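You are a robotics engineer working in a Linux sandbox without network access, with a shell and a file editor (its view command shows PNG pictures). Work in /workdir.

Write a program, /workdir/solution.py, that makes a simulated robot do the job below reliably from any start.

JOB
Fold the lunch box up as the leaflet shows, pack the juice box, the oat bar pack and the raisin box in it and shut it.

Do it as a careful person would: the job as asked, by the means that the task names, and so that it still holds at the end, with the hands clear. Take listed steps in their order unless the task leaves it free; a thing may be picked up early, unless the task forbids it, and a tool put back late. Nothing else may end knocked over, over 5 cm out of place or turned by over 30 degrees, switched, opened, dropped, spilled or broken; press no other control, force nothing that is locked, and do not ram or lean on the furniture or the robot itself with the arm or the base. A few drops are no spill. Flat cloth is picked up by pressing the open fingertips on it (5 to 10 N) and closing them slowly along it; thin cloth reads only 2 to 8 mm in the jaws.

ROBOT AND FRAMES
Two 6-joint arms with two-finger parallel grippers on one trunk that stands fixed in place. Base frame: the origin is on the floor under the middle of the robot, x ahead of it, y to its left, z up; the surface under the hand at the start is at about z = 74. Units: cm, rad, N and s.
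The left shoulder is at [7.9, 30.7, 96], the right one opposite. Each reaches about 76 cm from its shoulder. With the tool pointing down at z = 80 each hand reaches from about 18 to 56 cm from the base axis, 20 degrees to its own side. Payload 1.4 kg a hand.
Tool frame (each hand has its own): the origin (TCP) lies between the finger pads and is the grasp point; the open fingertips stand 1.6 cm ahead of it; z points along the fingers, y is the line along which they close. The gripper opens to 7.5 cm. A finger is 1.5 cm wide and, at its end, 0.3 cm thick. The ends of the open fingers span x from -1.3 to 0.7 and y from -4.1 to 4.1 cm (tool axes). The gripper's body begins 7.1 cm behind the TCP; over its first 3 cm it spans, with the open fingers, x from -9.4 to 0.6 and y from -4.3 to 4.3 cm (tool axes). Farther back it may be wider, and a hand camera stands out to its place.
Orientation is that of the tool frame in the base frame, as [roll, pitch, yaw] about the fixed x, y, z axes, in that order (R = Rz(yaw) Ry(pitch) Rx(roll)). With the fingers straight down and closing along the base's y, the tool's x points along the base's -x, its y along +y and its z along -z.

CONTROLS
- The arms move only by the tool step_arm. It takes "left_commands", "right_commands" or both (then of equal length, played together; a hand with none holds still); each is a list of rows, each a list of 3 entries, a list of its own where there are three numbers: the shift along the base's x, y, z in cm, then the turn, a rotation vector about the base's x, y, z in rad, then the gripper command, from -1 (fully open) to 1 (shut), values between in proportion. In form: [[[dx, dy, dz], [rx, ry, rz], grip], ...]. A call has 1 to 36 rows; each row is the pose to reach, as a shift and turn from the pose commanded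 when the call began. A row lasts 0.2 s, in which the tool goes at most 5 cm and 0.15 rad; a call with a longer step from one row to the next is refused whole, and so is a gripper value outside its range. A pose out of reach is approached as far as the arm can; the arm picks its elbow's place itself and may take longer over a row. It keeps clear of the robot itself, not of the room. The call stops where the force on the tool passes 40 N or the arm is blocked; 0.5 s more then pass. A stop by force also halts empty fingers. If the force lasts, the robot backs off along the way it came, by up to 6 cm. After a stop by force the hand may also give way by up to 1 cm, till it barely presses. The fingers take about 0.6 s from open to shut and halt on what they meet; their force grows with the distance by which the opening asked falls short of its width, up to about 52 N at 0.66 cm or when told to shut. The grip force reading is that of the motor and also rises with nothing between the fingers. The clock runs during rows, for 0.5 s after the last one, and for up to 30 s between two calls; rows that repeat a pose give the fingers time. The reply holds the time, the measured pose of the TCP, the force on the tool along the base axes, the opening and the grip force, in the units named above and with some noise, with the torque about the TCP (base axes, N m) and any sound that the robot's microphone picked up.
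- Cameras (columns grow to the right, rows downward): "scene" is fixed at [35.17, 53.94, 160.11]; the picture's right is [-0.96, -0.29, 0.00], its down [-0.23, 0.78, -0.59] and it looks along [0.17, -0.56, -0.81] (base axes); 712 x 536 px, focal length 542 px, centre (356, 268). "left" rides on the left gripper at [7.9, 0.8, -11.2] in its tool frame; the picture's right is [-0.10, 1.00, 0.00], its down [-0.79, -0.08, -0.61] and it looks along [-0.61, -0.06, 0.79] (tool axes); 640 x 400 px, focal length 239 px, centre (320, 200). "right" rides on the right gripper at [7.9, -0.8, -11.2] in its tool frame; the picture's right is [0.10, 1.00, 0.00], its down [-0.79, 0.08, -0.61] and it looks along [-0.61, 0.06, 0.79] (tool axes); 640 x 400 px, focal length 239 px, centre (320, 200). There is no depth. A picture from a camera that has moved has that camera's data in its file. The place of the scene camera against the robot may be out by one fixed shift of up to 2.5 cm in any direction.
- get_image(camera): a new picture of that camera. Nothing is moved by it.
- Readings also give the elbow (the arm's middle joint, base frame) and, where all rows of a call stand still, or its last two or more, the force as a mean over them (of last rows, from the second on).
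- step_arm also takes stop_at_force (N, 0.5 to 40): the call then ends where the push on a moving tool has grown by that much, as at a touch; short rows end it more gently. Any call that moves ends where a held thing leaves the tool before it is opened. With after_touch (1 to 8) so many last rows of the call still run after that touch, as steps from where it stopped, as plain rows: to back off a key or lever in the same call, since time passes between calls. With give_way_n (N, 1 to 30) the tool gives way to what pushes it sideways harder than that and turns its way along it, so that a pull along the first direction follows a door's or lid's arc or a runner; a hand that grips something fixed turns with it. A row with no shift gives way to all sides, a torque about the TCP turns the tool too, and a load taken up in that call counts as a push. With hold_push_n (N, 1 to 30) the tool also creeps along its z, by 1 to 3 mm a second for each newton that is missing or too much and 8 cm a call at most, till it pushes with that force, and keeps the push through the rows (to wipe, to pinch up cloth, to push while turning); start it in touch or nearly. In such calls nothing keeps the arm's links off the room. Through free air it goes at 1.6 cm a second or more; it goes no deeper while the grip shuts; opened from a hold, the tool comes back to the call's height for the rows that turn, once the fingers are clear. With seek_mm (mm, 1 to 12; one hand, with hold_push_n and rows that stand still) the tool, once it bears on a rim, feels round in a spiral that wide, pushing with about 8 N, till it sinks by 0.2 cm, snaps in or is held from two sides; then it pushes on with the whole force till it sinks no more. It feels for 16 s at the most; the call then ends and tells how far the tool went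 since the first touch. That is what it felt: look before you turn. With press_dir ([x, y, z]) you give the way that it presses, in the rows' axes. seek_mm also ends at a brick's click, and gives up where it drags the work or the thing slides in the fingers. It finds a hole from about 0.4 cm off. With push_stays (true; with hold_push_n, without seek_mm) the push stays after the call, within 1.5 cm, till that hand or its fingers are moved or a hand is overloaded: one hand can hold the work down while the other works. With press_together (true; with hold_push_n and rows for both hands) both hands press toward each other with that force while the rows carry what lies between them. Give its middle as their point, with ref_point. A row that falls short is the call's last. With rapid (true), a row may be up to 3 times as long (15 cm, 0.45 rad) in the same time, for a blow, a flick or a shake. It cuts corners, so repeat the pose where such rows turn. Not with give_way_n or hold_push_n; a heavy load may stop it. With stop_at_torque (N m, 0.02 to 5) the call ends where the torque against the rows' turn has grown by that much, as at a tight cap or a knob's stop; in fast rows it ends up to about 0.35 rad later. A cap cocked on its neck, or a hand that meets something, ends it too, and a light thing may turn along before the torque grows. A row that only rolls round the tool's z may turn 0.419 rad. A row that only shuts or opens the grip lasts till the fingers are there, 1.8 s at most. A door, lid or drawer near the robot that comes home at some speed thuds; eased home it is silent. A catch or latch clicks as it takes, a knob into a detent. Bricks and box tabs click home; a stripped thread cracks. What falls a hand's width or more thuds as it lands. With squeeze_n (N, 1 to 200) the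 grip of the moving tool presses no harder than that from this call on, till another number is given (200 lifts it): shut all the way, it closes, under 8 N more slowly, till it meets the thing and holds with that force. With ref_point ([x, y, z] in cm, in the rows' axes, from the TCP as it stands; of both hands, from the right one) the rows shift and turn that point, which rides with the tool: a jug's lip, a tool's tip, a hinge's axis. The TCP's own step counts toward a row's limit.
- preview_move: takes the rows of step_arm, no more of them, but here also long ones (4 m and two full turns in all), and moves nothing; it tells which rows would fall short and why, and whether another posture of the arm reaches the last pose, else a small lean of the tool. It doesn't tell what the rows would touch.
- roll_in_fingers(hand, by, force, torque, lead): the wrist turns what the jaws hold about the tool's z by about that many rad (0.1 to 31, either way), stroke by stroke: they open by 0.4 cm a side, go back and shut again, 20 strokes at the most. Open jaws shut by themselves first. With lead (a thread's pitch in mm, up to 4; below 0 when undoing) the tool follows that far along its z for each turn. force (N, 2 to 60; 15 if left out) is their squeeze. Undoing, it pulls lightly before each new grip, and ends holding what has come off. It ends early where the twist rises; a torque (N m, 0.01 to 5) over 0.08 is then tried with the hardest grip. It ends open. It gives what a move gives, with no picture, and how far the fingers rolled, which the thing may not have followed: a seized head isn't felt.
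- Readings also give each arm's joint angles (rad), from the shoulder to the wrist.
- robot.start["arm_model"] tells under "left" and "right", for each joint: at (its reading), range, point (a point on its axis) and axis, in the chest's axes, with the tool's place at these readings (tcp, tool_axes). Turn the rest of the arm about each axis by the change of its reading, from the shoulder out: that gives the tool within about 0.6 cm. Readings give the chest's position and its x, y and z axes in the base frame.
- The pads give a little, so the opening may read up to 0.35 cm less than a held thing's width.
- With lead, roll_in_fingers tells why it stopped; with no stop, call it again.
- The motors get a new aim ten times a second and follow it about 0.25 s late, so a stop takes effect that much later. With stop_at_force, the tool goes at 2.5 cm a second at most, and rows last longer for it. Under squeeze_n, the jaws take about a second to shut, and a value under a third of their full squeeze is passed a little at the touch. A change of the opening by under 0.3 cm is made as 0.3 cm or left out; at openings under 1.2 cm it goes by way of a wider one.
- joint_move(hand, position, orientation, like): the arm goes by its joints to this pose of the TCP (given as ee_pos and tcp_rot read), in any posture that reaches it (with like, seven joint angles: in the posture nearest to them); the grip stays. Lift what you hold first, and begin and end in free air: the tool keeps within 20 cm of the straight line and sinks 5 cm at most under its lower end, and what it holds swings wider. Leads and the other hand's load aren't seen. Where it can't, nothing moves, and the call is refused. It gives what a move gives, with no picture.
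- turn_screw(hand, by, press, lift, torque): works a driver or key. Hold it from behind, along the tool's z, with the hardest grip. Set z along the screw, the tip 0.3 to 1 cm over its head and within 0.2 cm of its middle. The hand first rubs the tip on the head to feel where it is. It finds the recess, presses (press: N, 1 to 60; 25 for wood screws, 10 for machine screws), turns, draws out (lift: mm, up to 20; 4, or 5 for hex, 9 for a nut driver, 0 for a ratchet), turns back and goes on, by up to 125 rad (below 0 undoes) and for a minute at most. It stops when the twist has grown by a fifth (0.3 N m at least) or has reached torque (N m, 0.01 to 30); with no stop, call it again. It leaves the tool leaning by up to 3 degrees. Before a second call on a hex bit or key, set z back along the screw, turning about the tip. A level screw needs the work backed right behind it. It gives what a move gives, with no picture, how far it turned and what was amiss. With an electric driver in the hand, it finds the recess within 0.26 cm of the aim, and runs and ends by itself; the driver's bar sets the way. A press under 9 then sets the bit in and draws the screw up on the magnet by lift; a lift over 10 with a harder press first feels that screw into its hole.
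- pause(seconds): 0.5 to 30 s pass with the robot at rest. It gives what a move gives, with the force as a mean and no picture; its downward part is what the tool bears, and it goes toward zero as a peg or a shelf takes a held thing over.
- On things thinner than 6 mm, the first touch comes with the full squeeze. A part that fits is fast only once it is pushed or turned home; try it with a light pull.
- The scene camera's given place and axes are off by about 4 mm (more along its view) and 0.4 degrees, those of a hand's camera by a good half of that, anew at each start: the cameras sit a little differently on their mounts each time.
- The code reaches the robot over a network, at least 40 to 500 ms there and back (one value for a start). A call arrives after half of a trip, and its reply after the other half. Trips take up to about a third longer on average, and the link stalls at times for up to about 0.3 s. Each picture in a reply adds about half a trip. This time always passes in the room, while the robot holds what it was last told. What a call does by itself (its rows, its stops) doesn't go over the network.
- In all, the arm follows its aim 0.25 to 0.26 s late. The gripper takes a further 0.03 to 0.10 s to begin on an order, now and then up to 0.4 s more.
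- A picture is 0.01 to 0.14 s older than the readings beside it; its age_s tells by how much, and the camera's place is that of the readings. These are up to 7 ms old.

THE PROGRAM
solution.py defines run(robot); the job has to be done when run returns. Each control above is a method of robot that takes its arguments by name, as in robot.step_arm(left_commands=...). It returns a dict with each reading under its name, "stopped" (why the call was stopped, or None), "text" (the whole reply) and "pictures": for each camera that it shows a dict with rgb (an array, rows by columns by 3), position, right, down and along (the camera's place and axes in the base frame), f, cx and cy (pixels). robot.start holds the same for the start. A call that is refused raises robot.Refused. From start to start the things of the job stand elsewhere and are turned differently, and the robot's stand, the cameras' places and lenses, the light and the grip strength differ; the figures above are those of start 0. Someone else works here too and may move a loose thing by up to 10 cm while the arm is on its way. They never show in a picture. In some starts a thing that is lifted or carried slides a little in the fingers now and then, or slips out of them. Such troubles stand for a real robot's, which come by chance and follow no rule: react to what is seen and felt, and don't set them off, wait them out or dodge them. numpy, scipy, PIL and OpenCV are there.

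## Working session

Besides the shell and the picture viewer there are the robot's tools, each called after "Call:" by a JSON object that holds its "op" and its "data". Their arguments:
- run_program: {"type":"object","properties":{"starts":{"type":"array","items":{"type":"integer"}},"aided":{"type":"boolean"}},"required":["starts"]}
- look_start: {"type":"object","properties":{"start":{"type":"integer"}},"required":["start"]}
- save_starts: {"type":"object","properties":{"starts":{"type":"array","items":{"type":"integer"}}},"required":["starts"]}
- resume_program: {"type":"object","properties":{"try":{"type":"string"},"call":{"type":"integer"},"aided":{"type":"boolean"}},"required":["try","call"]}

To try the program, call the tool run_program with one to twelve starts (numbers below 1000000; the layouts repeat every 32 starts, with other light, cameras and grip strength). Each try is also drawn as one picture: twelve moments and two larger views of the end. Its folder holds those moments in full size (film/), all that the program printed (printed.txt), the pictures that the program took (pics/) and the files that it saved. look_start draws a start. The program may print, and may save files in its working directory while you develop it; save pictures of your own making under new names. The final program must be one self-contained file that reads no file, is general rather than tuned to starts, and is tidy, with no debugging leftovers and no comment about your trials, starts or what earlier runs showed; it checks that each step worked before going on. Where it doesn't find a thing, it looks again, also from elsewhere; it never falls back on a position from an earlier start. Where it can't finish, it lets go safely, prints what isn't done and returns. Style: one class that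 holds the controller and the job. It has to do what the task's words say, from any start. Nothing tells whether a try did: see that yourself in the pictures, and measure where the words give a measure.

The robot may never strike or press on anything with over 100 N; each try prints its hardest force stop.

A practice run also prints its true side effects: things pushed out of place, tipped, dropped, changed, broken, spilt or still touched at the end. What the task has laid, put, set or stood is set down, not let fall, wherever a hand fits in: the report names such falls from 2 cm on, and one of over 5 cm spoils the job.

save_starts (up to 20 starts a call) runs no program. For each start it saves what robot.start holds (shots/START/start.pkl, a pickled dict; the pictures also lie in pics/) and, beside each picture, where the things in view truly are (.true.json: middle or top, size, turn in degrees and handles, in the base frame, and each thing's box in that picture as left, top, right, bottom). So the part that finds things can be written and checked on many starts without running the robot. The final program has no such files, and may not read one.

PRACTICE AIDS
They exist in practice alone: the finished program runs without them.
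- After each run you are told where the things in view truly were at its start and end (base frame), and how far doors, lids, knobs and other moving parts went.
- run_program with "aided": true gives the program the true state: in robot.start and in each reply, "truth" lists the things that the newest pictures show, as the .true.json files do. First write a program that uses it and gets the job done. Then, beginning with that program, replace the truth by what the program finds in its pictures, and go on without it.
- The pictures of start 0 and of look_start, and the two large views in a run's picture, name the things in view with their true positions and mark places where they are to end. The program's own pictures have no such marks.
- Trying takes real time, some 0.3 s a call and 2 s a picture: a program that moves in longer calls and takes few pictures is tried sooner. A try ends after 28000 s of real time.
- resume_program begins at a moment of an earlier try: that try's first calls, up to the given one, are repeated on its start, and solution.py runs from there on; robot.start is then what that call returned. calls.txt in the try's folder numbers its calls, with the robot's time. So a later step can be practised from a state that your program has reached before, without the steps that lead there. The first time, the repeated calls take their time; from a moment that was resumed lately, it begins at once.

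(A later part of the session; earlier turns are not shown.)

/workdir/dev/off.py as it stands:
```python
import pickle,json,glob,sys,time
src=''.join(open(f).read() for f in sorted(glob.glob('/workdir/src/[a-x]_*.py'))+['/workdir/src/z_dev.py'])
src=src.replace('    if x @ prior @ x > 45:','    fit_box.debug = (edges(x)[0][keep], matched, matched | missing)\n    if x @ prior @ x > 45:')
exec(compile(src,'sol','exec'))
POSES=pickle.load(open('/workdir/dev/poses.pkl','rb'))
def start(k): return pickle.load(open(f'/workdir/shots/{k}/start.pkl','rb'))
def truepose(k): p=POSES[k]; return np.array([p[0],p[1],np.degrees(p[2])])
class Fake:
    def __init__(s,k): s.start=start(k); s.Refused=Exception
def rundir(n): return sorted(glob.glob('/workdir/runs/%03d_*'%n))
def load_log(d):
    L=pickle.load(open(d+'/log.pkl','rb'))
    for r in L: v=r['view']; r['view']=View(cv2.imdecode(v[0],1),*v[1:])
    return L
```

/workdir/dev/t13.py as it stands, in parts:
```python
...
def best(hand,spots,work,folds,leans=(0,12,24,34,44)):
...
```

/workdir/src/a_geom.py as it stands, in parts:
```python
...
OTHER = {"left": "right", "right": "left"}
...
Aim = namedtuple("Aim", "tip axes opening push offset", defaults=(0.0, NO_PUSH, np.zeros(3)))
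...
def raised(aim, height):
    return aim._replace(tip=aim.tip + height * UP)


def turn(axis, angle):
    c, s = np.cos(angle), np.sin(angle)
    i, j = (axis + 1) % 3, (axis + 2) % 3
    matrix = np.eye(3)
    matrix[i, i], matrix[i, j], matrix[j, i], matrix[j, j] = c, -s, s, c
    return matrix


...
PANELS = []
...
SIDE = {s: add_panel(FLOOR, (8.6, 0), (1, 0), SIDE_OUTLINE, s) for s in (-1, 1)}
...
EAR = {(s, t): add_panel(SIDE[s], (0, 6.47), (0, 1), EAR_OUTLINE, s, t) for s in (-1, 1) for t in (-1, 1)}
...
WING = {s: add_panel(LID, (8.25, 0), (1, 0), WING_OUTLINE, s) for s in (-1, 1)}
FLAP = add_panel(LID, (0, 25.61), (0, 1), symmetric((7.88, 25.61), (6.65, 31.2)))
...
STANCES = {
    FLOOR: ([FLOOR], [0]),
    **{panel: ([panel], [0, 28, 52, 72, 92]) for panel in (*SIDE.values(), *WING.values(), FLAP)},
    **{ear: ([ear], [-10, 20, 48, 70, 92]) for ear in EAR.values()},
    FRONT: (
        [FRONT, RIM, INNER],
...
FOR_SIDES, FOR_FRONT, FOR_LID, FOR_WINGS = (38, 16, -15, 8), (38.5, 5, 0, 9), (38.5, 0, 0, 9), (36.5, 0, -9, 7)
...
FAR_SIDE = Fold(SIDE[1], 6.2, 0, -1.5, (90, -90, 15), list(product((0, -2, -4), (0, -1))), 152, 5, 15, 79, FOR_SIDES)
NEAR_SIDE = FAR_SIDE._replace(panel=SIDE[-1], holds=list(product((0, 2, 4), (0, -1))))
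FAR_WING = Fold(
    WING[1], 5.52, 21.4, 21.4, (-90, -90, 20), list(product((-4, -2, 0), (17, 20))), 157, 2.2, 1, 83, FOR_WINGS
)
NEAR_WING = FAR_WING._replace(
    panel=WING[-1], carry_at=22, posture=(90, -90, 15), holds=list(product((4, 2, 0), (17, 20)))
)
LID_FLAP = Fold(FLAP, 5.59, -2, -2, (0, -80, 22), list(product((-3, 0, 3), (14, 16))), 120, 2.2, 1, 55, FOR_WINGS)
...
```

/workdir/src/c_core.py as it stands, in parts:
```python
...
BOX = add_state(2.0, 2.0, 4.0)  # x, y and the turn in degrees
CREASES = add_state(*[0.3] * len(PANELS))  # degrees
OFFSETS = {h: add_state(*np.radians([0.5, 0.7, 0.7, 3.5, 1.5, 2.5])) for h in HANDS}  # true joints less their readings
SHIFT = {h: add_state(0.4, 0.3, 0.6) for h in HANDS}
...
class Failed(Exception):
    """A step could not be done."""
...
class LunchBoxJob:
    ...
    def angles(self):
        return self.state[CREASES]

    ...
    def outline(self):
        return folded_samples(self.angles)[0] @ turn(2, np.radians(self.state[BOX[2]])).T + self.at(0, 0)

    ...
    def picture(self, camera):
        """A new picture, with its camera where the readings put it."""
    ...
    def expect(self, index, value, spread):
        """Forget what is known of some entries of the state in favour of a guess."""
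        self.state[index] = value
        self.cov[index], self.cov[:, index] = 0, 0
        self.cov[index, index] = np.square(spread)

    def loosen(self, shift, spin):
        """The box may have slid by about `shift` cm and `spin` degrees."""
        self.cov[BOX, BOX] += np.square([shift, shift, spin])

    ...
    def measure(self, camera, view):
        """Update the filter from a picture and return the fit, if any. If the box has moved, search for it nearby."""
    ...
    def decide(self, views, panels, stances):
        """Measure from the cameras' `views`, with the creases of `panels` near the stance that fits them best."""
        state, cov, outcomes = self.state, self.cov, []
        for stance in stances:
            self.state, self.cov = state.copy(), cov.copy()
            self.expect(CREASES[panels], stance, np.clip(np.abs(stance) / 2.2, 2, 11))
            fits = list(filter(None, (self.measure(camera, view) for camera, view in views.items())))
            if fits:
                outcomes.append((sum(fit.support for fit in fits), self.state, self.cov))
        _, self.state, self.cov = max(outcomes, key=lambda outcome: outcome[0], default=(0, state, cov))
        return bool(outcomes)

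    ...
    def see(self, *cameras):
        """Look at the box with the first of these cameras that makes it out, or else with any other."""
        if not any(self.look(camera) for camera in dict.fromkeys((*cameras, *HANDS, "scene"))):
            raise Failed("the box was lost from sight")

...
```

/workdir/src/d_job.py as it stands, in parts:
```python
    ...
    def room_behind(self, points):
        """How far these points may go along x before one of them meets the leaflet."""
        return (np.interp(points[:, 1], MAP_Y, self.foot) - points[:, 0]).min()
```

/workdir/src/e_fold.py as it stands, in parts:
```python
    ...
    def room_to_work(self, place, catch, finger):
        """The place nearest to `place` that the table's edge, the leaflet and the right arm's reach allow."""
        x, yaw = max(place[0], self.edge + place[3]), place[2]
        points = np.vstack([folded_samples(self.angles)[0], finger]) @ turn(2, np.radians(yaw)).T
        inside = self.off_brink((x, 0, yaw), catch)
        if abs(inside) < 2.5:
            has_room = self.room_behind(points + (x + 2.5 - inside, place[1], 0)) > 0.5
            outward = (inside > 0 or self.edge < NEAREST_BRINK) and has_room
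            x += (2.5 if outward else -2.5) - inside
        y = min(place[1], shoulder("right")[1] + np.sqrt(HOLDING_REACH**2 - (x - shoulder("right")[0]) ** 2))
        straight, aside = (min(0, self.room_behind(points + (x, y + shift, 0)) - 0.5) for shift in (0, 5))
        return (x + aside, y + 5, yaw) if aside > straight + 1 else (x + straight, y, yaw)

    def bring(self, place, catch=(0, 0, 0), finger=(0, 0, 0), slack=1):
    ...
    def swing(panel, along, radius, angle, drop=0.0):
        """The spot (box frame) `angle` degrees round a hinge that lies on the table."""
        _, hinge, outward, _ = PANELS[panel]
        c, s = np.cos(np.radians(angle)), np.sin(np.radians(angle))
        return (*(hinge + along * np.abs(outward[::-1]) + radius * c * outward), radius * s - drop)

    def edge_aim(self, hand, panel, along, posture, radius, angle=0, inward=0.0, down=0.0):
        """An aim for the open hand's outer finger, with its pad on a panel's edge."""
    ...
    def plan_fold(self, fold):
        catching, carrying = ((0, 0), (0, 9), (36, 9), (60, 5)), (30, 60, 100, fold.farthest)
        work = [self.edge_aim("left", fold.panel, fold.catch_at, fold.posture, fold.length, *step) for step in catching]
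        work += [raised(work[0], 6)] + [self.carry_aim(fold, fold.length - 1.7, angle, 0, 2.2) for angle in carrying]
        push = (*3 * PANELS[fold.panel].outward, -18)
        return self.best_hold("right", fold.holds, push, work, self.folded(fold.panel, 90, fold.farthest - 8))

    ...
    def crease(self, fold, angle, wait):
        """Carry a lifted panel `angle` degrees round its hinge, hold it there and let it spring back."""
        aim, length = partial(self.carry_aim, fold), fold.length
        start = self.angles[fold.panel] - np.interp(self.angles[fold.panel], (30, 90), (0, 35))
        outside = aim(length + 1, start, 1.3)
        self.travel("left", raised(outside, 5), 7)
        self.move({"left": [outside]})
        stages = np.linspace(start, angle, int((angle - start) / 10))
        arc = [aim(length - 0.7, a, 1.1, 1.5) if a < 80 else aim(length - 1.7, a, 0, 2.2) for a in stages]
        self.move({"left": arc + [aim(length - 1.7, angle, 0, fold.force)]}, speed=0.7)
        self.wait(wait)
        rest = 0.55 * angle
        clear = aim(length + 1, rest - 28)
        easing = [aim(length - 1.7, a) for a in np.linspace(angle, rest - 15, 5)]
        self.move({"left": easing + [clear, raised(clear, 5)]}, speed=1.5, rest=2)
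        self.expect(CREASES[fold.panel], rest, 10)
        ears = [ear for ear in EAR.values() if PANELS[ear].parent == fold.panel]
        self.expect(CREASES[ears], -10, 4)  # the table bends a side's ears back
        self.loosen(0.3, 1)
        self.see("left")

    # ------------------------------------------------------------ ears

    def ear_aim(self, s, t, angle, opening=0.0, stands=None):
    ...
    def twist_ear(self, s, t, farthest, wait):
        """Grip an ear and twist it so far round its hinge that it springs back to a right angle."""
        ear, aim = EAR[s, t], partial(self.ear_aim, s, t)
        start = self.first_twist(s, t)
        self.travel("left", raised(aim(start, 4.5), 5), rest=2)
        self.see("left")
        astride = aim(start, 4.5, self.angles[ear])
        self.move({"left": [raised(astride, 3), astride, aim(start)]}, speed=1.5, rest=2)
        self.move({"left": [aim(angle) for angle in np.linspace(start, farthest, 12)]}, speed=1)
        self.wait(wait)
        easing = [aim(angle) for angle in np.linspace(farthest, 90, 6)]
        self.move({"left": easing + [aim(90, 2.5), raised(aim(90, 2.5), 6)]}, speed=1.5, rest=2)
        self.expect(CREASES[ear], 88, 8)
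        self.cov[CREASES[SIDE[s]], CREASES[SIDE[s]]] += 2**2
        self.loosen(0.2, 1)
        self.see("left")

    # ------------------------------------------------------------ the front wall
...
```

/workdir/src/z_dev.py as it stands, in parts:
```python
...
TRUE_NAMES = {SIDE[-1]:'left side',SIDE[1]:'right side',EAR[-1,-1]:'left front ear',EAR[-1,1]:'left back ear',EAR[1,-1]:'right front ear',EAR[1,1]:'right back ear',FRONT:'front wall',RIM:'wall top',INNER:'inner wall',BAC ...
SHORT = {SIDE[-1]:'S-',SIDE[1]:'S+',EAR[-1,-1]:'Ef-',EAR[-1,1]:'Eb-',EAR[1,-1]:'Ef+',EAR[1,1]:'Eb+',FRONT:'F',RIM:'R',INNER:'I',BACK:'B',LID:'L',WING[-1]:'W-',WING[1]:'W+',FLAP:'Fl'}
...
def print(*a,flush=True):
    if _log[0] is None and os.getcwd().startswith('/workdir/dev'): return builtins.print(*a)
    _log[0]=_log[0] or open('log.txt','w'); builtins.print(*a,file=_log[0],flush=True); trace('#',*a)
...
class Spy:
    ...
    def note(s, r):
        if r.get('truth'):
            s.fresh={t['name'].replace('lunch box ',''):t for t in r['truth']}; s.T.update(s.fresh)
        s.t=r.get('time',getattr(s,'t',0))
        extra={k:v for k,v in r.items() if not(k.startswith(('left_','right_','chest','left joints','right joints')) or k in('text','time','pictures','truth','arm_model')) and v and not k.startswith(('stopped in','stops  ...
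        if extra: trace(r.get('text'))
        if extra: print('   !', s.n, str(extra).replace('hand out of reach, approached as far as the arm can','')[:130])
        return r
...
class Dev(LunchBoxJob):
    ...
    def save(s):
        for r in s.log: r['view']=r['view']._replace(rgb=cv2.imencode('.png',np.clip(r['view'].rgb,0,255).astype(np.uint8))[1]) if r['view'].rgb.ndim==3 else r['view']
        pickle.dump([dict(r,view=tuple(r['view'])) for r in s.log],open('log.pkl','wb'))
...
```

```bash
cd /workdir && sed -i "s/and v and not k.startswith(('stopped in','stops so'))/and v and not k.startswith(('stopped in','stops so','head pan'))/" src/z_dev.py && cat > dev/k1.py <<'E'
exec(open('/workdir/dev/off.py').read())
class R: start={}; Refused=Exception
for st in (1054,1086,1046):
    j=Dev(R,f'/workdir/runs/106_start{st}/ck_3.pkl'); f=NEAR_SIDE
    c,g=(j.swing(f.panel,f.catch_at,f.length+b,0) for b in (0,3.5))
    print(st,'box',j.state[BOX],'want',np.array(j.room_to_work(f.place,c,g)),'offs',np.degrees(j.state[OFFSETS['left']]),j.state[SHIFT['left']])
    print(' foot',j.foot[85:108])
    for y in (16,21):
      for yaw in (-15,-8,0):
        row=[]
        for x in (33,34,35,36,37,38):
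            j.state[BOX]=x,y,yaw; out=[]
            for r,a,i,d in ((7.2,0,0,3),(5.9,0,7.5,3),(5.9,36,7.5,0)):
                try:
                    aim=j.edge_aim('left',f.panel,0,f.posture,r,a,i,d); z=aim.axes[:,2]@turn(2,np.radians(yaw)); out.append('%3.0f'%np.degrees(np.arcsin(z[0])))
                except Failed: out.append('  X')
            row.append('/'.join(out)+' r%4.1f'%j.room_behind(j.outline()))
        print('  y',y,'yaw',yaw,' | '.join(row))
E
cd dev && python3 k1.py
```

```text
1054 box [ 33.1  15.3 -11.4] want [ 35.3  21.  -15. ] offs [-0.2 -0.2  0.1  1.8 -1.4  3.1] [0.1 0.1 0.2]
 foot [52. 52. 52. 52. 52. 52. 52. 52. 52. 52. 56. 60. 64. 68. 72. 81. 81. 85. 89. 89. 89. 89. 89.]
  y 16 yaw -15 -17/ -9/ -2 r-0.0 | -11/ -4/  4 r-1.0 |  -4/  2/  6 r-2.0 |   0/  6/  6 r-3.0 |   6/  6/  6 r-4.0 |   6/  6/  6 r-5.0
  y 16 yaw -8 -26/-16/ -8 r 2.6 | -18/ -8/ -2 r 1.6 | -10/ -2/  4 r 0.6 |  -4/  4/  6 r-0.4 |   2/  6/  6 r-1.4 |   6/  6/  6 r-2.4
  y 16 yaw 0 -30/-20/-12 r 6.1 | -22/-14/ -6 r 5.1 | -16/ -6/  0 r 4.1 |  -8/  0/  4 r 3.1 |  -2/  4/  6 r 2.1 |   2/  6/  6 r 1.1
  y 21 yaw -15 -17/ -9/ -2 r 2.8 | -11/ -4/  4 r 1.8 |  -4/  2/  6 r 0.8 |   0/  6/  6 r-0.2 |   6/  6/  6 r-1.2 |   6/  6/  6 r-2.2
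  y 21 yaw -8 -26/-16/ -8 r 6.8 | -18/ -8/ -2 r 5.8 | -10/ -2/  4 r 4.8 |  -4/  4/  6 r 3.8 |   2/  6/  6 r 2.8 |   6/  6/  6 r 1.8
  y 21 yaw 0 -30/-20/-12 r 8.9 | -22/-12/ -6 r 7.9 | -14/ -6/  0 r 6.9 |  -8/  0/  6 r 5.9 |  -2/  6/  6 r 4.9 |   2/  6/  6 r 3.9
1086 box [33.7 14.9 -9.9] want [ 36.7  21.  -15. ] offs [-0.2 -0.1  0.2  1.4 -1.5  3.4] [ 0.1 -0.   0.4]
 foot [52. 52. 52. 52. 52. 52. 52. 52. 52. 87. 87. 87. 87. 87. 84. 84. 84. 84. 84. 84. 84. 77. 77.]
  y 16 yaw -15 -15/ -8/  0 r 0.3 |  -9/ -2/  6 r-0.7 |  -2/  4/  6 r-1.7 |   2/  6/  6 r-2.7 |   6/  6/  6 r-3.7 |   6/  6/  6 r-4.7
  y 16 yaw -8 -22/-12/ -6 r 3.2 | -14/ -6/  0 r 2.2 |  -8/  0/  6 r 1.2 |  -2/  6/  6 r 0.2 |   4/  6/  6 r-0.8 |   6/  6/  6 r-1.8
  y 16 yaw 0 -28/-18/-10 r 6.7 | -20/-10/ -4 r 5.7 | -12/ -4/  2 r 4.7 |  -6/  2/  6 r 3.7 |   0/  6/  6 r 2.7 |   4/  6/  6 r 1.7
  y 21 yaw -15 -15/ -8/  0 r 4.2 |  -9/ -2/  6 r 3.2 |  -2/  4/  6 r 2.2 |   2/  6/  6 r 1.2 |   6/  6/  6 r 0.2 |   6/  6/  6 r-0.8
  y 21 yaw -8 -22/-12/ -6 r 7.3 | -14/ -6/  0 r 6.3 |  -8/  0/  6 r 5.3 |  -2/  6/  6 r 4.3 |   4/  6/  6 r 3.3 |   6/  6/  6 r 2.3
  y 21 yaw 0 -28/-18/-10 r 9.0 | -20/-10/ -4 r 8.0 | -12/ -4/  2 r 7.0 |  -6/  2/  6 r 6.0 |   0/  6/  6 r 5.0 |   4/  6/  6 r 4.0
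1046 box [ 38.1  16.1 -12.9] want [ 38  16 -15] offs [ 0.2 -0.2  0.   3.2  1.  -0.9] [0.  0.  0.1]
 foot [64. 64. 64. 65. 65. 66. 66. 66. 66. 66. 67. 67. 67. 67. 67. 79. 79. 79. 79. 84. 89. 89. 89.]
  y 16 yaw -15 -19/-11/ -4 r14.0 | -13/ -4/  2 r13.0 |  -6/  2/  6 r12.0 |   0/  6/  6 r11.0 |   4/  6/  6 r10.0 |   6/  6/  6 r 9.0
  y 16 yaw -8 -28/-18/-10 r16.6 | -20/-10/ -4 r15.6 | -12/ -4/  4 r14.6 |  -6/  2/  6 r13.6 |   0/  6/  6 r12.6 |   4/  6/  6 r11.6
  y 16 yaw 0 -34/-22/-14 r18.3 | -24/-16/-12 r17.3 | -18/-12/-10 r16.3 | -14/-10/ -6 r15.3 | -10/ -8/ -4 r14.3 |  -8/ -4/  0 r13.3
  y 21 yaw -15 -19/ -9/ -4 r15.0 | -11/ -4/  2 r14.0 |  -6/  2/  6 r13.0 |   0/  6/  6 r12.0 |   4/  6/  6 r11.0 |   6/  6/  6 r10.0
  y 21 yaw -8 -26/-16/ -8 r17.6 | -18/-10/ -2 r16.6 | -12/ -4/  4 r15.6 |  -6/  2/  6 r14.6 |   0/  6/  6 r13.6 |   6/  6/  6 r12.6
  y 21 yaw 0 -34/-22/-14 r18.3 | -24/-14/ -8 r17.3 | -16/ -8/ -2 r16.3 | -10/ -2/  4 r15.3 |  -4/  2/  6 r14.3 |   0/  6/  6 r13.3
```

```bash
cd /workdir && nproc && cat > dev/k2.py <<'E'
exec(open('/workdir/dev/off.py').read())
from multiprocessing import Pool
cv2.setNumThreads(1)
class R: start={}; Refused=Exception
def one(d):
    out=[]
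    try: L=load_log(d); j=Dev(R,d+'/ck_2.pkl')
    except Exception as e: return []
    for a,r in zip(L,L[1:]):
        if 'decide' in r: continue
        var=np.diag(r['cov'])[CREASES]
        P=[p for p in (*SIDE.values(),*WING.values(),FLAP) if var[p]==100]+[p for p in EAR.values() if var[p]==64]
        if not P: continue
        p=P[0]; before=a['after'][CREASES]; res=[]
        j.aim={h:Aim(*x) for h,x in r['aim'].items()}
        for hyp in ('done',before[p],0):
            j.state,j.cov=r['state'].copy(),r['cov'].copy()
            if hyp!='done':
                j.expect(CREASES[p],hyp,np.clip(abs(hyp)/2.2,2,11))
                ears=[e for e in EAR.values() if PANELS[e].parent==p]
                j.expect(CREASES[ears],before[ears],4)
            f=LunchBoxJob.measure(j,r['camera'],r['view'])
            res.append((f.support,f.match,j.angles[p]) if f else (-99,0,0))
        t=r['truth'].get(TRUE_NAMES[p],{}).get('now')
        out.append((d.split('/')[-1],r['n'],SHORT[p],t,res))
    return out
if __name__=='__main__':
    ds=[d for n in (100,101,102,106) for d in rundir(n)]
    with Pool(os.cpu_count()) as P: O=[o for l in P.map(one,ds) for o in l]
    pickle.dump(O,open('k2.pkl','wb'))
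    for name in sorted({o[2] for o in O}):
        m=sorted((o[4][0][0]-max(o[4][1][0],o[4][2][0]),o) for o in O if o[2]==name)
        print(name,len(m),'margins',[int(x[0]) for x in m])
        for x,o in m[:2]: print('    ',o[:4],np.round(o[4],2).tolist())
E
cd dev && time python3 k2.py
```

```text
2
Eb+ 22 margins [-4, 8, 10, 11, 12, 13, 15, 15, 18, 19, 20, 20, 21, 23, 25, 26, 26, 27, 31, 32, 32, 35]
     ('102_start484', 203, 'Eb+', 92.5) [[105.0, 0.83, 90.42], [97.0, 0.82, -8.64], [109.0, 0.84, 0.32]]
     ('102_start496', 167, 'Eb+', 92.2) [[89.0, 0.8, 90.7], [76.0, 0.77, -8.51], [81.0, 0.78, 0.53]]
Eb- 22 margins [17, 17, 18, 19, 20, 23, 23, 24, 25, 26, 27, 27, 27, 29, 29, 30, 31, 32, 32, 33, 34, 37]
     ('101_start303', 189, 'Eb-', 91.6) [[217.0, 0.9, 91.3], [199.0, 0.87, -0.89], [200.0, 0.87, -0.11]]
     ('101_start64', 191, 'Eb-', 92.9) [[217.0, 0.89, 90.65], [197.0, 0.86, -1.01], [200.0, 0.86, -0.2]]
Ef+ 22 margins [6, 6, 7, 10, 13, 15, 17, 20, 21, 21, 22, 24, 25, 25, 27, 28, 28, 29, 33, 34, 35, 153]
     ('101_start303', 144, 'Ef+', 88.1) [[90.0, 0.84, 90.06], [76.0, 0.8, -7.95], [84.0, 0.82, -0.08]]
     ('101_start98', 156, 'Ef+', 89.7) [[90.0, 0.84, 91.2], [77.0, 0.81, -7.19], [84.0, 0.82, 0.14]]
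Ef- 22 margins [8, 9, 9, 10, 10, 11, 13, 14, 15, 18, 19, 19, 20, 21, 23, 24, 24, 25, 25, 26, 27, 27]
     ('101_start269', 177, 'Ef-', 87.9) [[107.0, 0.77, 86.46], [91.0, 0.75, -3.3], [99.0, 0.76, -1.0]]
     ('101_start98', 186, 'Ef-', 89.2) [[128.0, 0.82, 88.85], [104.0, 0.78, -5.4], [119.0, 0.8, -0.87]]
Fl 22 margins [-6, -4, -3, -1, 0, 0, 0, 2, 3, 3, 4, 4, 4, 4, 6, 13, 28, 32, 37, 37, 41, 46]
     ('101_start436', 316, 'Fl', 67.1) [[16.0, 0.75, 60.42], [12.0, 0.73, 60.0], [22.0, 0.72, 0.0]]
     ('101_start132', 322, 'Fl', 68.0) [[68.0, 0.89, 67.86], [72.0, 0.9, 67.3], [23.0, 0.75, 0.0]]
S+ 27 margins [29, 33, 34, 41, 43, 43, 45, 45, 46, 46, 50, 50, 51, 52, 52, 55, 56, 57, 59, 59, 60, 62, 62, 68, 72, 168, 176]
     ('101_start303', 103, 'S+', 87.7) [[88.0, 0.78, 83.66], [44.0, 0.64, 33.24], [59.0, 0.69, 0.0]]
     ('102_start501', 95, 'S+', 87.4) [[88.0, 0.79, 83.58], [55.0, 0.68, 35.93], [31.0, 0.6, 0.0]]
S- 27 margins [-5, 18, 19, 24, 37, 45, 47, 52, 52, 57, 57, 58, 58, 59, 70, 121, 139, 147, 149, 151, 151, 154, 157, 160, 162, 167, 183]
     ('106_start1054', 161, 'S-', 0.0) [[63.0, 0.76, 84.41], [68.0, 0.79, 42.25], [67.0, 0.82, 0.0]]
     ('102_start491', 133, 'S-', 92.1) [[61.0, 0.79, 93.65], [43.0, 0.73, 31.19], [37.0, 0.66, 0.0]]
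W+ 22 margins [18, 20, 20, 23, 23, 25, 26, 27, 27, 27, 28, 29, 29, 30, 31, 31, 31, 33, 33, 33, 36, 38]
     ('101_start132', 270, 'W+', 90.7) [[114.0, 0.8, 90.83], [96.0, 0.77, 30.79], [94.0, 0.76, -0.0]]
     ('101_start436', 263, 'W+', 88.8) [[108.0, 0.82, 88.53], [88.0, 0.79, 31.87], [87.0, 0.78, 0.0]]
W- 22 margins [19, 19, 21, 22, 23, 24, 24, 25, 26, 27, 28, 28, 28, 30, 30, 31, 31, 32, 32, 33, 34, 36]
     ('102_start496', 305, 'W-', 88.3) [[45.0, 0.85, 88.52], [26.0, 0.77, 54.5], [20.0, 0.67, 0.0]]
     ('102_start497', 316, 'W-', 91.0) [[59.0, 0.89, 90.95], [40.0, 0.81, 39.46], [30.0, 0.7, 0.01]]
real	8m58.942s
user	17m16.957s
sys	0m11.523s
```

```bash
cd /workdir/dev && python3 -c "
import pickle,numpy as np
O=pickle.load(open('k2.pkl','rb'))
for o in O:
    if o[2]=='Fl': print(o[3],[(int(r[0]),round(r[2])) for r in o[4]])
for n in ('Eb+','Ef+','Ef-','Eb-'): print(n,sorted(int(o[4][0][0]-o[4][1][0]) for o in O if o[2]==n))
print([ (o[2],o[3],round(o[4][0][2])) for o in O if o[3] is not None and abs(o[3]-o[4][0][2])>4.5])
"; grep -n "see_if_lifted\|def decide\|self.decide\|TRIES" ../src/*.py
```

```text
68.0 [(68, 68), (72, 67), (23, 0)]
66.9 [(64, 65), (11, 61), (27, 0)]
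70.0 [(63, 69), (35, 61), (16, 0)]
67.2 [(70, 67), (66, 67), (25, 0)]
68.0 [(74, 68), (71, 67), (23, 0)]
67.9 [(76, 67), (70, 67), (33, 0)]
68.6 [(66, 68), (64, 68), (23, 0)]
66.9 [(58, 65), (13, 61), (26, 0)]
67.1 [(16, 60), (12, 60), (22, 0)]
68.9 [(67, 69), (63, 68), (22, 0)]
67.9 [(71, 68), (74, 67), (29, 0)]
69.1 [(49, 68), (50, 67), (4, 0)]
67.0 [(70, 67), (3, 60), (24, 0)]
68.2 [(63, 67), (60, 66), (20, 0)]
69.1 [(83, 69), (83, 68), (40, 0)]
67.3 [(50, 66), (9, 60), (7, 0)]
68.4 [(68, 68), (64, 67), (25, 0)]
67.3 [(66, 66), (53, 62), (32, 0)]
67.4 [(57, 67), (57, 66), (16, 0)]
69.2 [(79, 69), (79, 68), (36, 0)]
68.0 [(38, 67), (-1, 62), (1, 0)]
67.2 [(82, 67), (78, 66), (37, 0)]
Eb+ [8, 13, 15, 21, 22, 23, 23, 23, 24, 25, 28, 28, 30, 32, 33, 35, 36, 38, 39, 40, 41, 42]
Ef+ [13, 14, 15, 19, 20, 22, 25, 26, 27, 28, 30, 30, 30, 32, 33, 34, 34, 34, 39, 42, 43, 153]
Ef- [16, 18, 18, 18, 18, 24, 24, 25, 26, 26, 27, 30, 32, 34, 36, 37, 38, 39, 40, 42, 43, 47]
Eb- [18, 20, 25, 27, 28, 28, 29, 35, 44, 46, 47, 50, 51, 51, 53, 53, 55, 55, 57, 58, 58, 64]
[('S+', 87.3, 82), ('S+', 86.9, 81), ('S+', 86.5, 81), ('S+', 86.9, 81), ('Fl', 67.1, 60), ('S+', 87.5, 82), ('S+', 86.9, 81), ('S+', 87.1, 82), ('S+', 87.0, 82), ('S+', 86.9, 82), ('S-', 0.0, 84)]
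../src/c_core.py:20:TRIES = 5
../src/c_core.py:360:    def decide(self, views, panels, stances):
../src/d_job.py:44:        return self.decide(views, *STANCES[panel])
../src/e_fold.py:230:    def see_if_lifted(self, hand, panel, count=2):
../src/e_fold.py:234:        if not any(self.decide({camera: self.picture(camera)}, panels, stances[:count]) for camera in cameras):
../src/e_fold.py:248:            self.see_if_lifted("left", fold.panel)
../src/e_fold.py:436:        self.see_if_lifted("right", FRONT)
../src/e_fold.py:513:        self.see_if_lifted("left", BACK, 3)
../src/f_pack.py:178:        if pack not in self.laid_in and self.retries < TRIES - 1:
../src/g_steps.py:30:        for self.retries in range(TRIES):
../src/g_steps.py:36:                if self.retries == TRIES - 1:
../src/z_dev.py:72:    def decide(s, views, panels, stances):
```

```bash
cd /workdir && python3 - <<'E'
import re
def sub(f,a,b):
    s=open(f).read(); assert s.count(a)==1,(f,a,s.count(a)); open(f,'w').write(s.replace(a,b))
sub('src/c_core.py','TRIES = 5','TRIES = 7')
sub('src/c_core.py','''        """Measure from the cameras' `views`, with the creases of `panels` near the stance that fits them best."""
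''','''        """Measure from the cameras' `views`, with the creases of `panels` near the stance that fits them best.

        On a near tie the flatter stance wins: work is rather done again than left undone.
        """
''')
sub('src/c_core.py','''outcomes.append((sum(fit.support for fit in fits), self.state, self.cov))''','''outcomes.append((sum(fit.support for fit in fits) - np.max(stance) / 14, self.state, self.cov))''')
sub('src/e_fold.py','''    def see_if_lifted(self, hand, panel, count=2):
        """Measure a panel that may be near any of its first `count` stances."""
        panels, stances = STANCES[panel]
        cameras = hand, OTHER[hand]
        if not any(self.decide({camera: self.picture(camera)}, panels, stances[:count]) for camera in cameras):
            raise Failed("the box was lost from sight")
''','''    def see_which(self, hand, panels, *stances):
        """Measure creases that may be near any of these stances."""
        cameras = hand, OTHER[hand], "scene"
        if not any(self.decide({camera: self.picture(camera)}, panels, stances) for camera in cameras):
            raise Failed("the box was lost from sight")

    def see_if_lifted(self, hand, panel, count=2):
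        panels, stances = STANCES[panel]
        self.see_which(hand, panels, *stances[:count])
''')
sub('src/e_fold.py','''        self.expect(CREASES[fold.panel], rest, 10)
        ears = [ear for ear in EAR.values() if PANELS[ear].parent == fold.panel]
        self.expect(CREASES[ears], -10, 4)  # the table bends a side's ears back
        self.loosen(0.3, 1)
        self.see("left")
''','''        self.loosen(0.3, 1)
        ears = [ear for ear in EAR.values() if PANELS[ear].parent == fold.panel]
        folded = [rest] + [-10] * len(ears)  # the table bends a side's ears back
        self.see_which("left", [fold.panel, *ears], folded, self.angles[[fold.panel, *ears]])
''')
sub('src/e_fold.py','''        self.expect(CREASES[ear], 88, 8)
        self.cov[CREASES[SIDE[s]], CREASES[SIDE[s]]] += 2**2
        self.loosen(0.2, 1)
        self.see("left")
''','''        self.cov[CREASES[SIDE[s]], CREASES[SIDE[s]]] += 2**2
        self.loosen(0.2, 1)
        self.see_which("left", [ear], 88, self.angles[ear])
''')
sub('src/e_fold.py','''        straight, aside = (min(0, self.room_behind(points + (x, y + shift, 0)) - 0.5) for shift in (0, 5))
        return (x + aside, y + 5, yaw) if aside > straight + 1 else (x + straight, y, yaw)
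''','''        options = []
        for aside, spin in ((0, 0), (5, 0), (4, 6)):
            back = min(0, self.room_behind(points @ turn(2, np.radians(spin)).T + (x, y + aside, 0)) - 0.5)
            options.append((back - (aside + spin) / 5, (x + back, y + aside, yaw + spin)))
        return max(options)[1]
''')
E
cat > dev/k3.py <<'E'
exec(open('/workdir/dev/off.py').read())
class R: start={}; Refused=Exception
seen=set()
for d in [d for n in (106,102,101,100,99,98,97) for d in rundir(n)]:
    k=int(d.split('start')[1])%32
    if k in seen and k!=30: continue
    out=[]
    try:
      for step,f in ((2,FAR_SIDE),(3,NEAR_SIDE),(4,FOR_SIDES),(8,FOR_FRONT),(9,FAR_WING),(10,NEAR_WING),(11,LID_FLAP),(12,FOR_LID)):
        j=Dev(R,f'{d}/ck_{step}.pkl')
        a=(f.place,*(j.swing(f.panel,f.catch_at,f.length+b,0) for b in (0,3.5))) if isinstance(f,Fold) else (f,(0,0,0),(0,0,0))
        p=j.room_to_work(*a)
        if p[2]!=a[0][2] or p[0]<36.4: out.append((step,np.round(p,1).tolist()))
      seen.add(k)
    except FileNotFoundError: pass
    if out: print(d[-12:],k,j.edge,out)
print(sorted(seen))
j=Dev(R,'/workdir/runs/106_start1054/ck_3.pkl')
for p in ((37.5,20,-9),(38.5,22.4,-9),(36.3,18,-5)):
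    j.state[BOX]=p; t=time.time(); a,room=j.plan_fold(NEAR_SIDE); print(p,round(room,1),a and np.degrees(np.arccos(-a.axes[2,2])),time.time()-t)
E
cd dev && timeout 200 python3 k3.py
```

```text
06_start1054 30 17.5 [(2, [32.5, 16.0, -15.0]), (3, [37.6, 20.0, -9.0])]
06_start1086 30 17.5 [(2, [32.8, 16.0, -15.0]), (3, [38, 20, -9])]
102_start232 8 27.5 [(10, [35.9, 0.0, -9.0])]
102_start487 7 26.5 [(10, [34.9, 0.0, -9.0])]
102_start497 17 26.5 [(10, [34.9, 0.0, -9.0])]
102_start501 21 27.5 [(10, [35.9, 0.0, -9.0])]
102_start504 24 26.5 [(10, [34.9, 0.0, -9.0])]
102_start506 26 26.5 [(10, [34.9, 0.0, -9.0])]
101_start303 15 27.5 [(10, [35.9, 0.0, -9.0])]
/101_start64 0 26.5 [(10, [34.9, 0.0, -9.0])]
[0, 2, 4, 7, 8, 11, 13, 15, 16, 17, 20, 21, 24, 26, 27, 28]
(37.5, 20, -9) 2.6 39.0 4.478217601776123
(38.5, 22.4, -9) 2.6 39.0 2.3503644466400146
(36.3, 18, -5) 2.1 39.0 3.6492578983306885
```

```bash
cd /workdir && cat > dev/miss.py <<'E'
class Miss(Dev):
    missing=False
    def chance(s):
        s.rng=getattr(s,'rng',None) or np.random.default_rng(int(abs(s.state[BOX]).sum()*1000))
        return s.rng.random()<0.17
    def carry_aim(s,*a):
        aim=super().carry_aim(*a); return raised(aim,3.5) if s.missing else aim
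    def ear_aim(s,*a,**k):
        aim=super().ear_aim(*a,**k); return raised(aim,5.5) if s.missing else aim
    def crease(s,fold,*a):
        s.missing=s.angles[fold.panel]<40 and s.chance()
        if s.missing: print('  INJECT crease',SHORT[fold.panel])
        try: super().crease(fold,*a)
        finally: s.missing=False
    def twist_ear(s,a,b,*c):
        s.missing=s.angles[EAR[a,b]]<20 and s.chance()
        if s.missing: print('  INJECT ear',SHORT[EAR[a,b]])
        try: super().twist_ear(a,b,*c)
        finally: s.missing=False
    def mark(s,*a):
        rng=s.__dict__.pop('rng',None); super().mark(*a); s.rng=rng
def run(robot):
    Spy.limit=4200; j=Miss(robot)
    try: j.run()
    except Exception:
        import traceback; print(traceback.format_exc()); raise
    finally: j.save()
E
./mk miss && cd dev && cat > k4.py <<'E'
exec(open('/workdir/dev/off.py').read())
class R:
    start={}; Refused=Exception
d='/workdir/runs/106_start1054'; L=load_log(d); j=Dev(R,d+'/ck_3.pkl'); r=L[-1]; a=L[-2]
j.state,j.cov=a['after'].copy(),r['cov'].copy(); j.aim={h:Aim(*x) for h,x in r['aim'].items()}; j.picture=lambda c:r['view']
P=[SIDE[-1],EAR[-1,-1],EAR[-1,1]]
j.see_which('left',P,[83.6,-10,-10],j.angles[P]); print(j.angles[P])
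j.see_which('left',[EAR[1,1]],88,j.angles[EAR[1,1]]); print(j.angles[EAR[1,1]])
E
python3 k4.py
```

```text
 decide 108 True [ 34.4  19.7 -15. ] (33.2 15.4 -11.0) S-=42(0.0) Ef-=1(0.0) Eb-=0(0.1)
[41.9  0.7  0.1]
 decide 108 True [ 34.4  19.7 -15. ] (33.2 15.4 -11.0) S-=42(0.0) Eb+=-9(-10.0)
-8.562517260646256
```

Call:
{"op": "run_program", "data": {"starts": [1054,1118,1046,1025,1029,1034,1038,1047,1049,1053,1026,1044], "aided": true}}

```text
start 1054: the simulator could not run this start; take another

start 1118: the simulator could not run this start; take another

start 1046: the simulator could not run this start; take another

start 1025: the simulator could not run this start; take another

start 1029: the simulator could not run this start; take another

start 1034: the simulator could not run this start; take another

start 1038: the program crashed; ended at 1339 s after 409 calls; force stops 0; side effects: none; picture: runs/107_start1038/film.png
truly, at the start (base frame, cm): lunch box middle [40.7, 26.7, 74.1], turned -4.0 degrees; juice box middle [49.2, -13.5, 75.5], turned -31.0 degrees; lunch box inside top [40.8, 26.9, 74.2], turned -4.0 degrees; oat bar pack middle [47.5, -25.7, 74.9], turned 180.0 degrees; raisin box middle [41.4, -3.7, 75.0], turned 116.0 degrees; lunch box left side middle [29.1, 27.5, 74.1], turned to -0.0 degrees (shut 90.0, open 0.0); lunch box front wall middle [40.1, 16.9, 74.1], turned to -0.0 degrees (shut 90.0, open 0.0); lunch box left front ear middle [28.5, 18.1, 74.1], turned to -0.0 degrees (shut 90.0, open 0.0); lunch box wall top middle [39.9, 13.6, 74.1], turned to -0.0 degrees (shut 90.0, open 0.0); lunch box back wall middle [41.4, 36.5, 74.1], turned to -0.0 degrees (shut 90.0, open 0.0); lunch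 box inner wall middle [39.7, 10.3, 74.1], turned to -0.0 degrees (shut 90.0, open 0.0); lunch box left back ear middle [29.7, 36.9, 74.1], turned to 0.0 degrees (shut 90.0, open 0.0); lunch box right side middle [52.4, 26.0, 74.1], turned to -0.0 degrees (shut 90.0, open 0.0); lunch box right front ear middle [51.8, 16.6, 74.1], turned to -0.0 degrees (shut 90.0, open 0.0); lunch box right back ear middle [53.0, 35.4, 74.1], turned to 0.0 degrees (shut 90.0, open 0.0); lunch box lid middle [42.0, 46.0, 74.1], turned to 0.0 degrees (shut 90.0, open 0.0)
truly, at the end (base frame, cm): lunch box middle [39.0, 0.0, 74.1], turned 0.0 degrees; juice box middle [43.7, -0.5, 75.7], turned 90.0 degrees; lunch box inside top [39.0, 0.1, 74.2], turned 0.0 degrees; oat bar pack middle [38.9, 0.5, 75.1], turned -90.0 degrees; raisin box middle [38.3, -35.6, 75.0], turned 90.0 degrees; lunch box wall top middle [39.0, -6.5, 80.3], turned to 89.1 degrees (shut 90.0, open 0.0); lunch box inner wall middle [39.0, -6.3, 77.2], turned to 90.2 degrees (shut 90.0, open 0.0); lunch box front wall middle [39.0, -6.8, 77.2], turned to 89.6 degrees (shut 90.0, open 0.0); lunch box left front ear middle [33.3, -6.5, 77.2], turned to 89.6 degrees (shut 90.0, open 0.0); lunch box left side middle [30.3, 0.0, 77.2], turned to 89.2 degrees (shut 90.0, open 0.0); lunch box right side middle [47.6, 0.0, 77.2], turned to 89.3 degrees (shut 90.0, open 0.0); lunch box left back ear middle [33.3, 6.4, 77.2], turned to 91.4 degrees (shut 90.0, open 0.0); lunch box right back ear middle [44.7, 6.4, 77.2], turned to 90.2 degrees (shut 90.0, open 0.0); lunch box back wall middle [39.0, 9.1, 76.1], turned to 40.2 degrees (shut 90.0, open 0.0); lunch box lid middle [39.0, 16.3, 82.2], turned to 0.2 degrees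 (shut 90.0, open 0.0); lunch box left lid wing middle [30.7, 15.0, 84.2], turned to 89.5 degrees (shut 90.0, open 0.0)
truly, parts that move: lunch box left side turns from 90 (shut) to 0 (open) degrees: -0 at the start, -0 to 148.8 on the way, 89.2 at the end; lunch box front wall turns from 90 (shut) to 0 (open) degrees: -0 at the start, -2.4 to 90.4 on the way, 89.6 at the end; lunch box left front ear turns from 90 (shut) to 0 (open) degrees: -0 at the start, -26.6 to 166.6 on the way, 89.6 at the end; lunch box wall top turns from 90 (shut) to 0 (open) degrees: -0 at the start, -0.4 to 102 on the way, 89.1 at the end; lunch box back wall turns from 90 (shut) to 0 (open) degrees: -0 at the start, -1.9 to 90.4 on the way, 40.2 at the end; lunch box inner wall turns from 90 (shut) to 0 (open) degrees: -0 at the start, -0 to 104.2 on the way, 90.2 at the end; lunch box left back ear turns from 90 (shut) to 0 (open) degrees: 0 at the start, -26.6 to 165 on the way, 91.4 at the end; lunch box right side turns from 90 (shut) to 0 (open) degrees: -0 at the start, -0 to 151.6 on the way, 89.3 at the end
Traceback (most recent call last):
  File "solution.py", line 2101, in run
    try: j.run()
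         ~~~~~^^
  File "solution.py", line 1961, in run
    self.attempt(*step)
    ~~~~~~~~~~~~^^^^^^^
  File "solution.py", line 2012, in attempt
    return super().attempt(name,step,*a)
           ~~~~~~~~~~~~~~~^^^^^^^^^^^^^^
  File "solution.py", line 1927, in attempt
    return step()
  File "solution.py", line 1886, in stow
    place = self.locate(pack)
  File "solution.py", line 1736, in locate
    sighting = self.sight_at(pack, spot)
  File "solution.py", line 1727, in sight_at
    self.travel("right", aim, 14, rest=3)
    ~~~~~~~~~~~^^^^^^^^^^^^^^^^^^^^^^^^^^
  File "solution.py", line 889, in travel
    self.move({hand: max(routes, key=room)}, **options)
    ~~~~~~~~~^^^^^^^^^^^^^^^^^^^^^^^^^^^^^^^^^^^^^^^^^^
  File "solution.py", line 768, in move
    rows = rows[self.send(rows[:36], options) :]
                ~~~~~~~~~^^^^^^^^^^^^^^^^^^^^
  File "solution.py", line 2022, in send
    try: return super().send(rows,options)
                ~~~~~~~~~~~~^^^^^^^^^^^^^^
  File "solution.py", line 800, in send
    self.reading = self.robot.step_arm(**calls, **options)
                   ~~~~~~~~~~~~~~~~~~~^^^^^^^^^^^^^^^^^^^^
  File "solution.py", line 1993, in call
    if time.time()-s.t0>Spy.limit: raise TimeoutError('dev limit')
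                                   ^^^^^^^^^^^^^^^^^^^^^^^^^^^^^^^
TimeoutError: dev limit

start 1047: the simulator could not run this start; take another

start 1049: the simulator could not run this start; take another

start 1053: the simulator could not run this start; take another

start 1026: the program ran to its end; ended at 1451 s after 437 calls; force stops 0; side effects: none; picture: runs/107_start1026/film.png
truly, at the start (base frame, cm): lunch box middle [48.8, 12.6, 74.1], turned 26.0 degrees; juice box middle [54.9, -25.1, 75.5], turned -115.0 degrees; lunch box inside top [48.7, 12.7, 74.2], turned 26.0 degrees; oat bar pack middle [32.0, -22.9, 74.9], turned -58.0 degrees; raisin box middle [47.4, -16.3, 75.0], turned -97.0 degrees; lunch box left back ear middle [34.2, 16.0, 74.1], turned to 0.0 degrees (shut 90.0, open 0.0); lunch box left side middle [38.2, 7.5, 74.1], turned to -0.0 degrees (shut 90.0, open 0.0); lunch box left lid wing middle [30.7, 25.7, 74.1], turned to 0.0 degrees (shut 90.0, open 0.0); lunch box back wall middle [44.5, 21.4, 74.1], turned to -0.0 degrees (shut 90.0, open 0.0); lunch box left front ear middle [42.3, -1.0, 74.1], turned to -0.0 degrees (shut 90.0, open 0.0); lunch box lid middle [40.4, 29.9, 74.1], turned to 0.0 degrees (shut 90.0, open 0.0); lunch box front wall middle [53.0, 3.7, 74.1], turned to -0.0 degrees (shut 90.0, open 0.0); lunch box wall top middle [54.5, 0.7, 74.1], turned to -0.0 degrees (shut 90.0, open 0.0); lunch box lid flap middle [36.5, 38.1, 74.1], turned to -0.0 degrees (shut 90.0, open 0.0); lunch box right back ear middle [55.2, 26.1, 74.1], turned to 0.0 degrees (shut 90.0, open 0.0); lunch box inner wall middle [55.9, -2.3, 74.1], turned to -0.0 degrees (shut 90.0, open 0.0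)
truly, at the end (base frame, cm): lunch box wall top middle [39.3, -6.9, 80.3], turned to 89.9 degrees (shut 90.0, open 0.0); lunch box front wall middle [39.3, -7.2, 77.2], turned to 89.6 degrees (shut 90.0, open 0.0); lunch box back wall middle [38.7, 6.4, 77.2], turned to 88.2 degrees (shut 90.0, open 0.0); lunch box inner wall middle [39.3, -6.7, 77.2], turned to 89.5 degrees (shut 90.0, open 0.0); lunch box lid flap middle [39.3, -6.3, 77.4], turned to 87.2 degrees (shut 90.0, open 0.0)
truly, parts that move: lunch box left back ear turns from 90 (shut) to 0 (open) degrees: 0 at the start, -27.7 to 164 on the way, 90.5 at the end; lunch box left side turns from 90 (shut) to 0 (open) degrees: -0 at the start, -0 to 150.5 on the way, 89.6 at the end; lunch box left lid wing turns from 90 (shut) to 0 (open) degrees: 0 at the start, 0 to 162 on the way, 90.3 at the end; lunch box back wall turns from 90 (shut) to 0 (open) degrees: -0 at the start, -0.8 to 90.4 on the way, 88.2 at the end; lunch box left front ear turns from 90 (shut) to 0 (open) degrees: -0 at the start, -27.7 to 156.9 on the way, 89.6 at the end; lunch box lid turns from 90 (shut) to 0 (open) degrees: 0 at the start, -10.7 to 92.8 on the way, 92.8 at the end; lunch box front wall turns from 90 (shut) to 0 (open) degrees: -0 at the start, -2.5 to 90.5 on the way, 89.6 at the end; lunch box wall top turns from 90 (shut) to 0 (open) degrees: -0 at the start, -0.3 to 100.1 on the way, 89.9 at the end

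start 1044: the simulator could not run this start; take another
```

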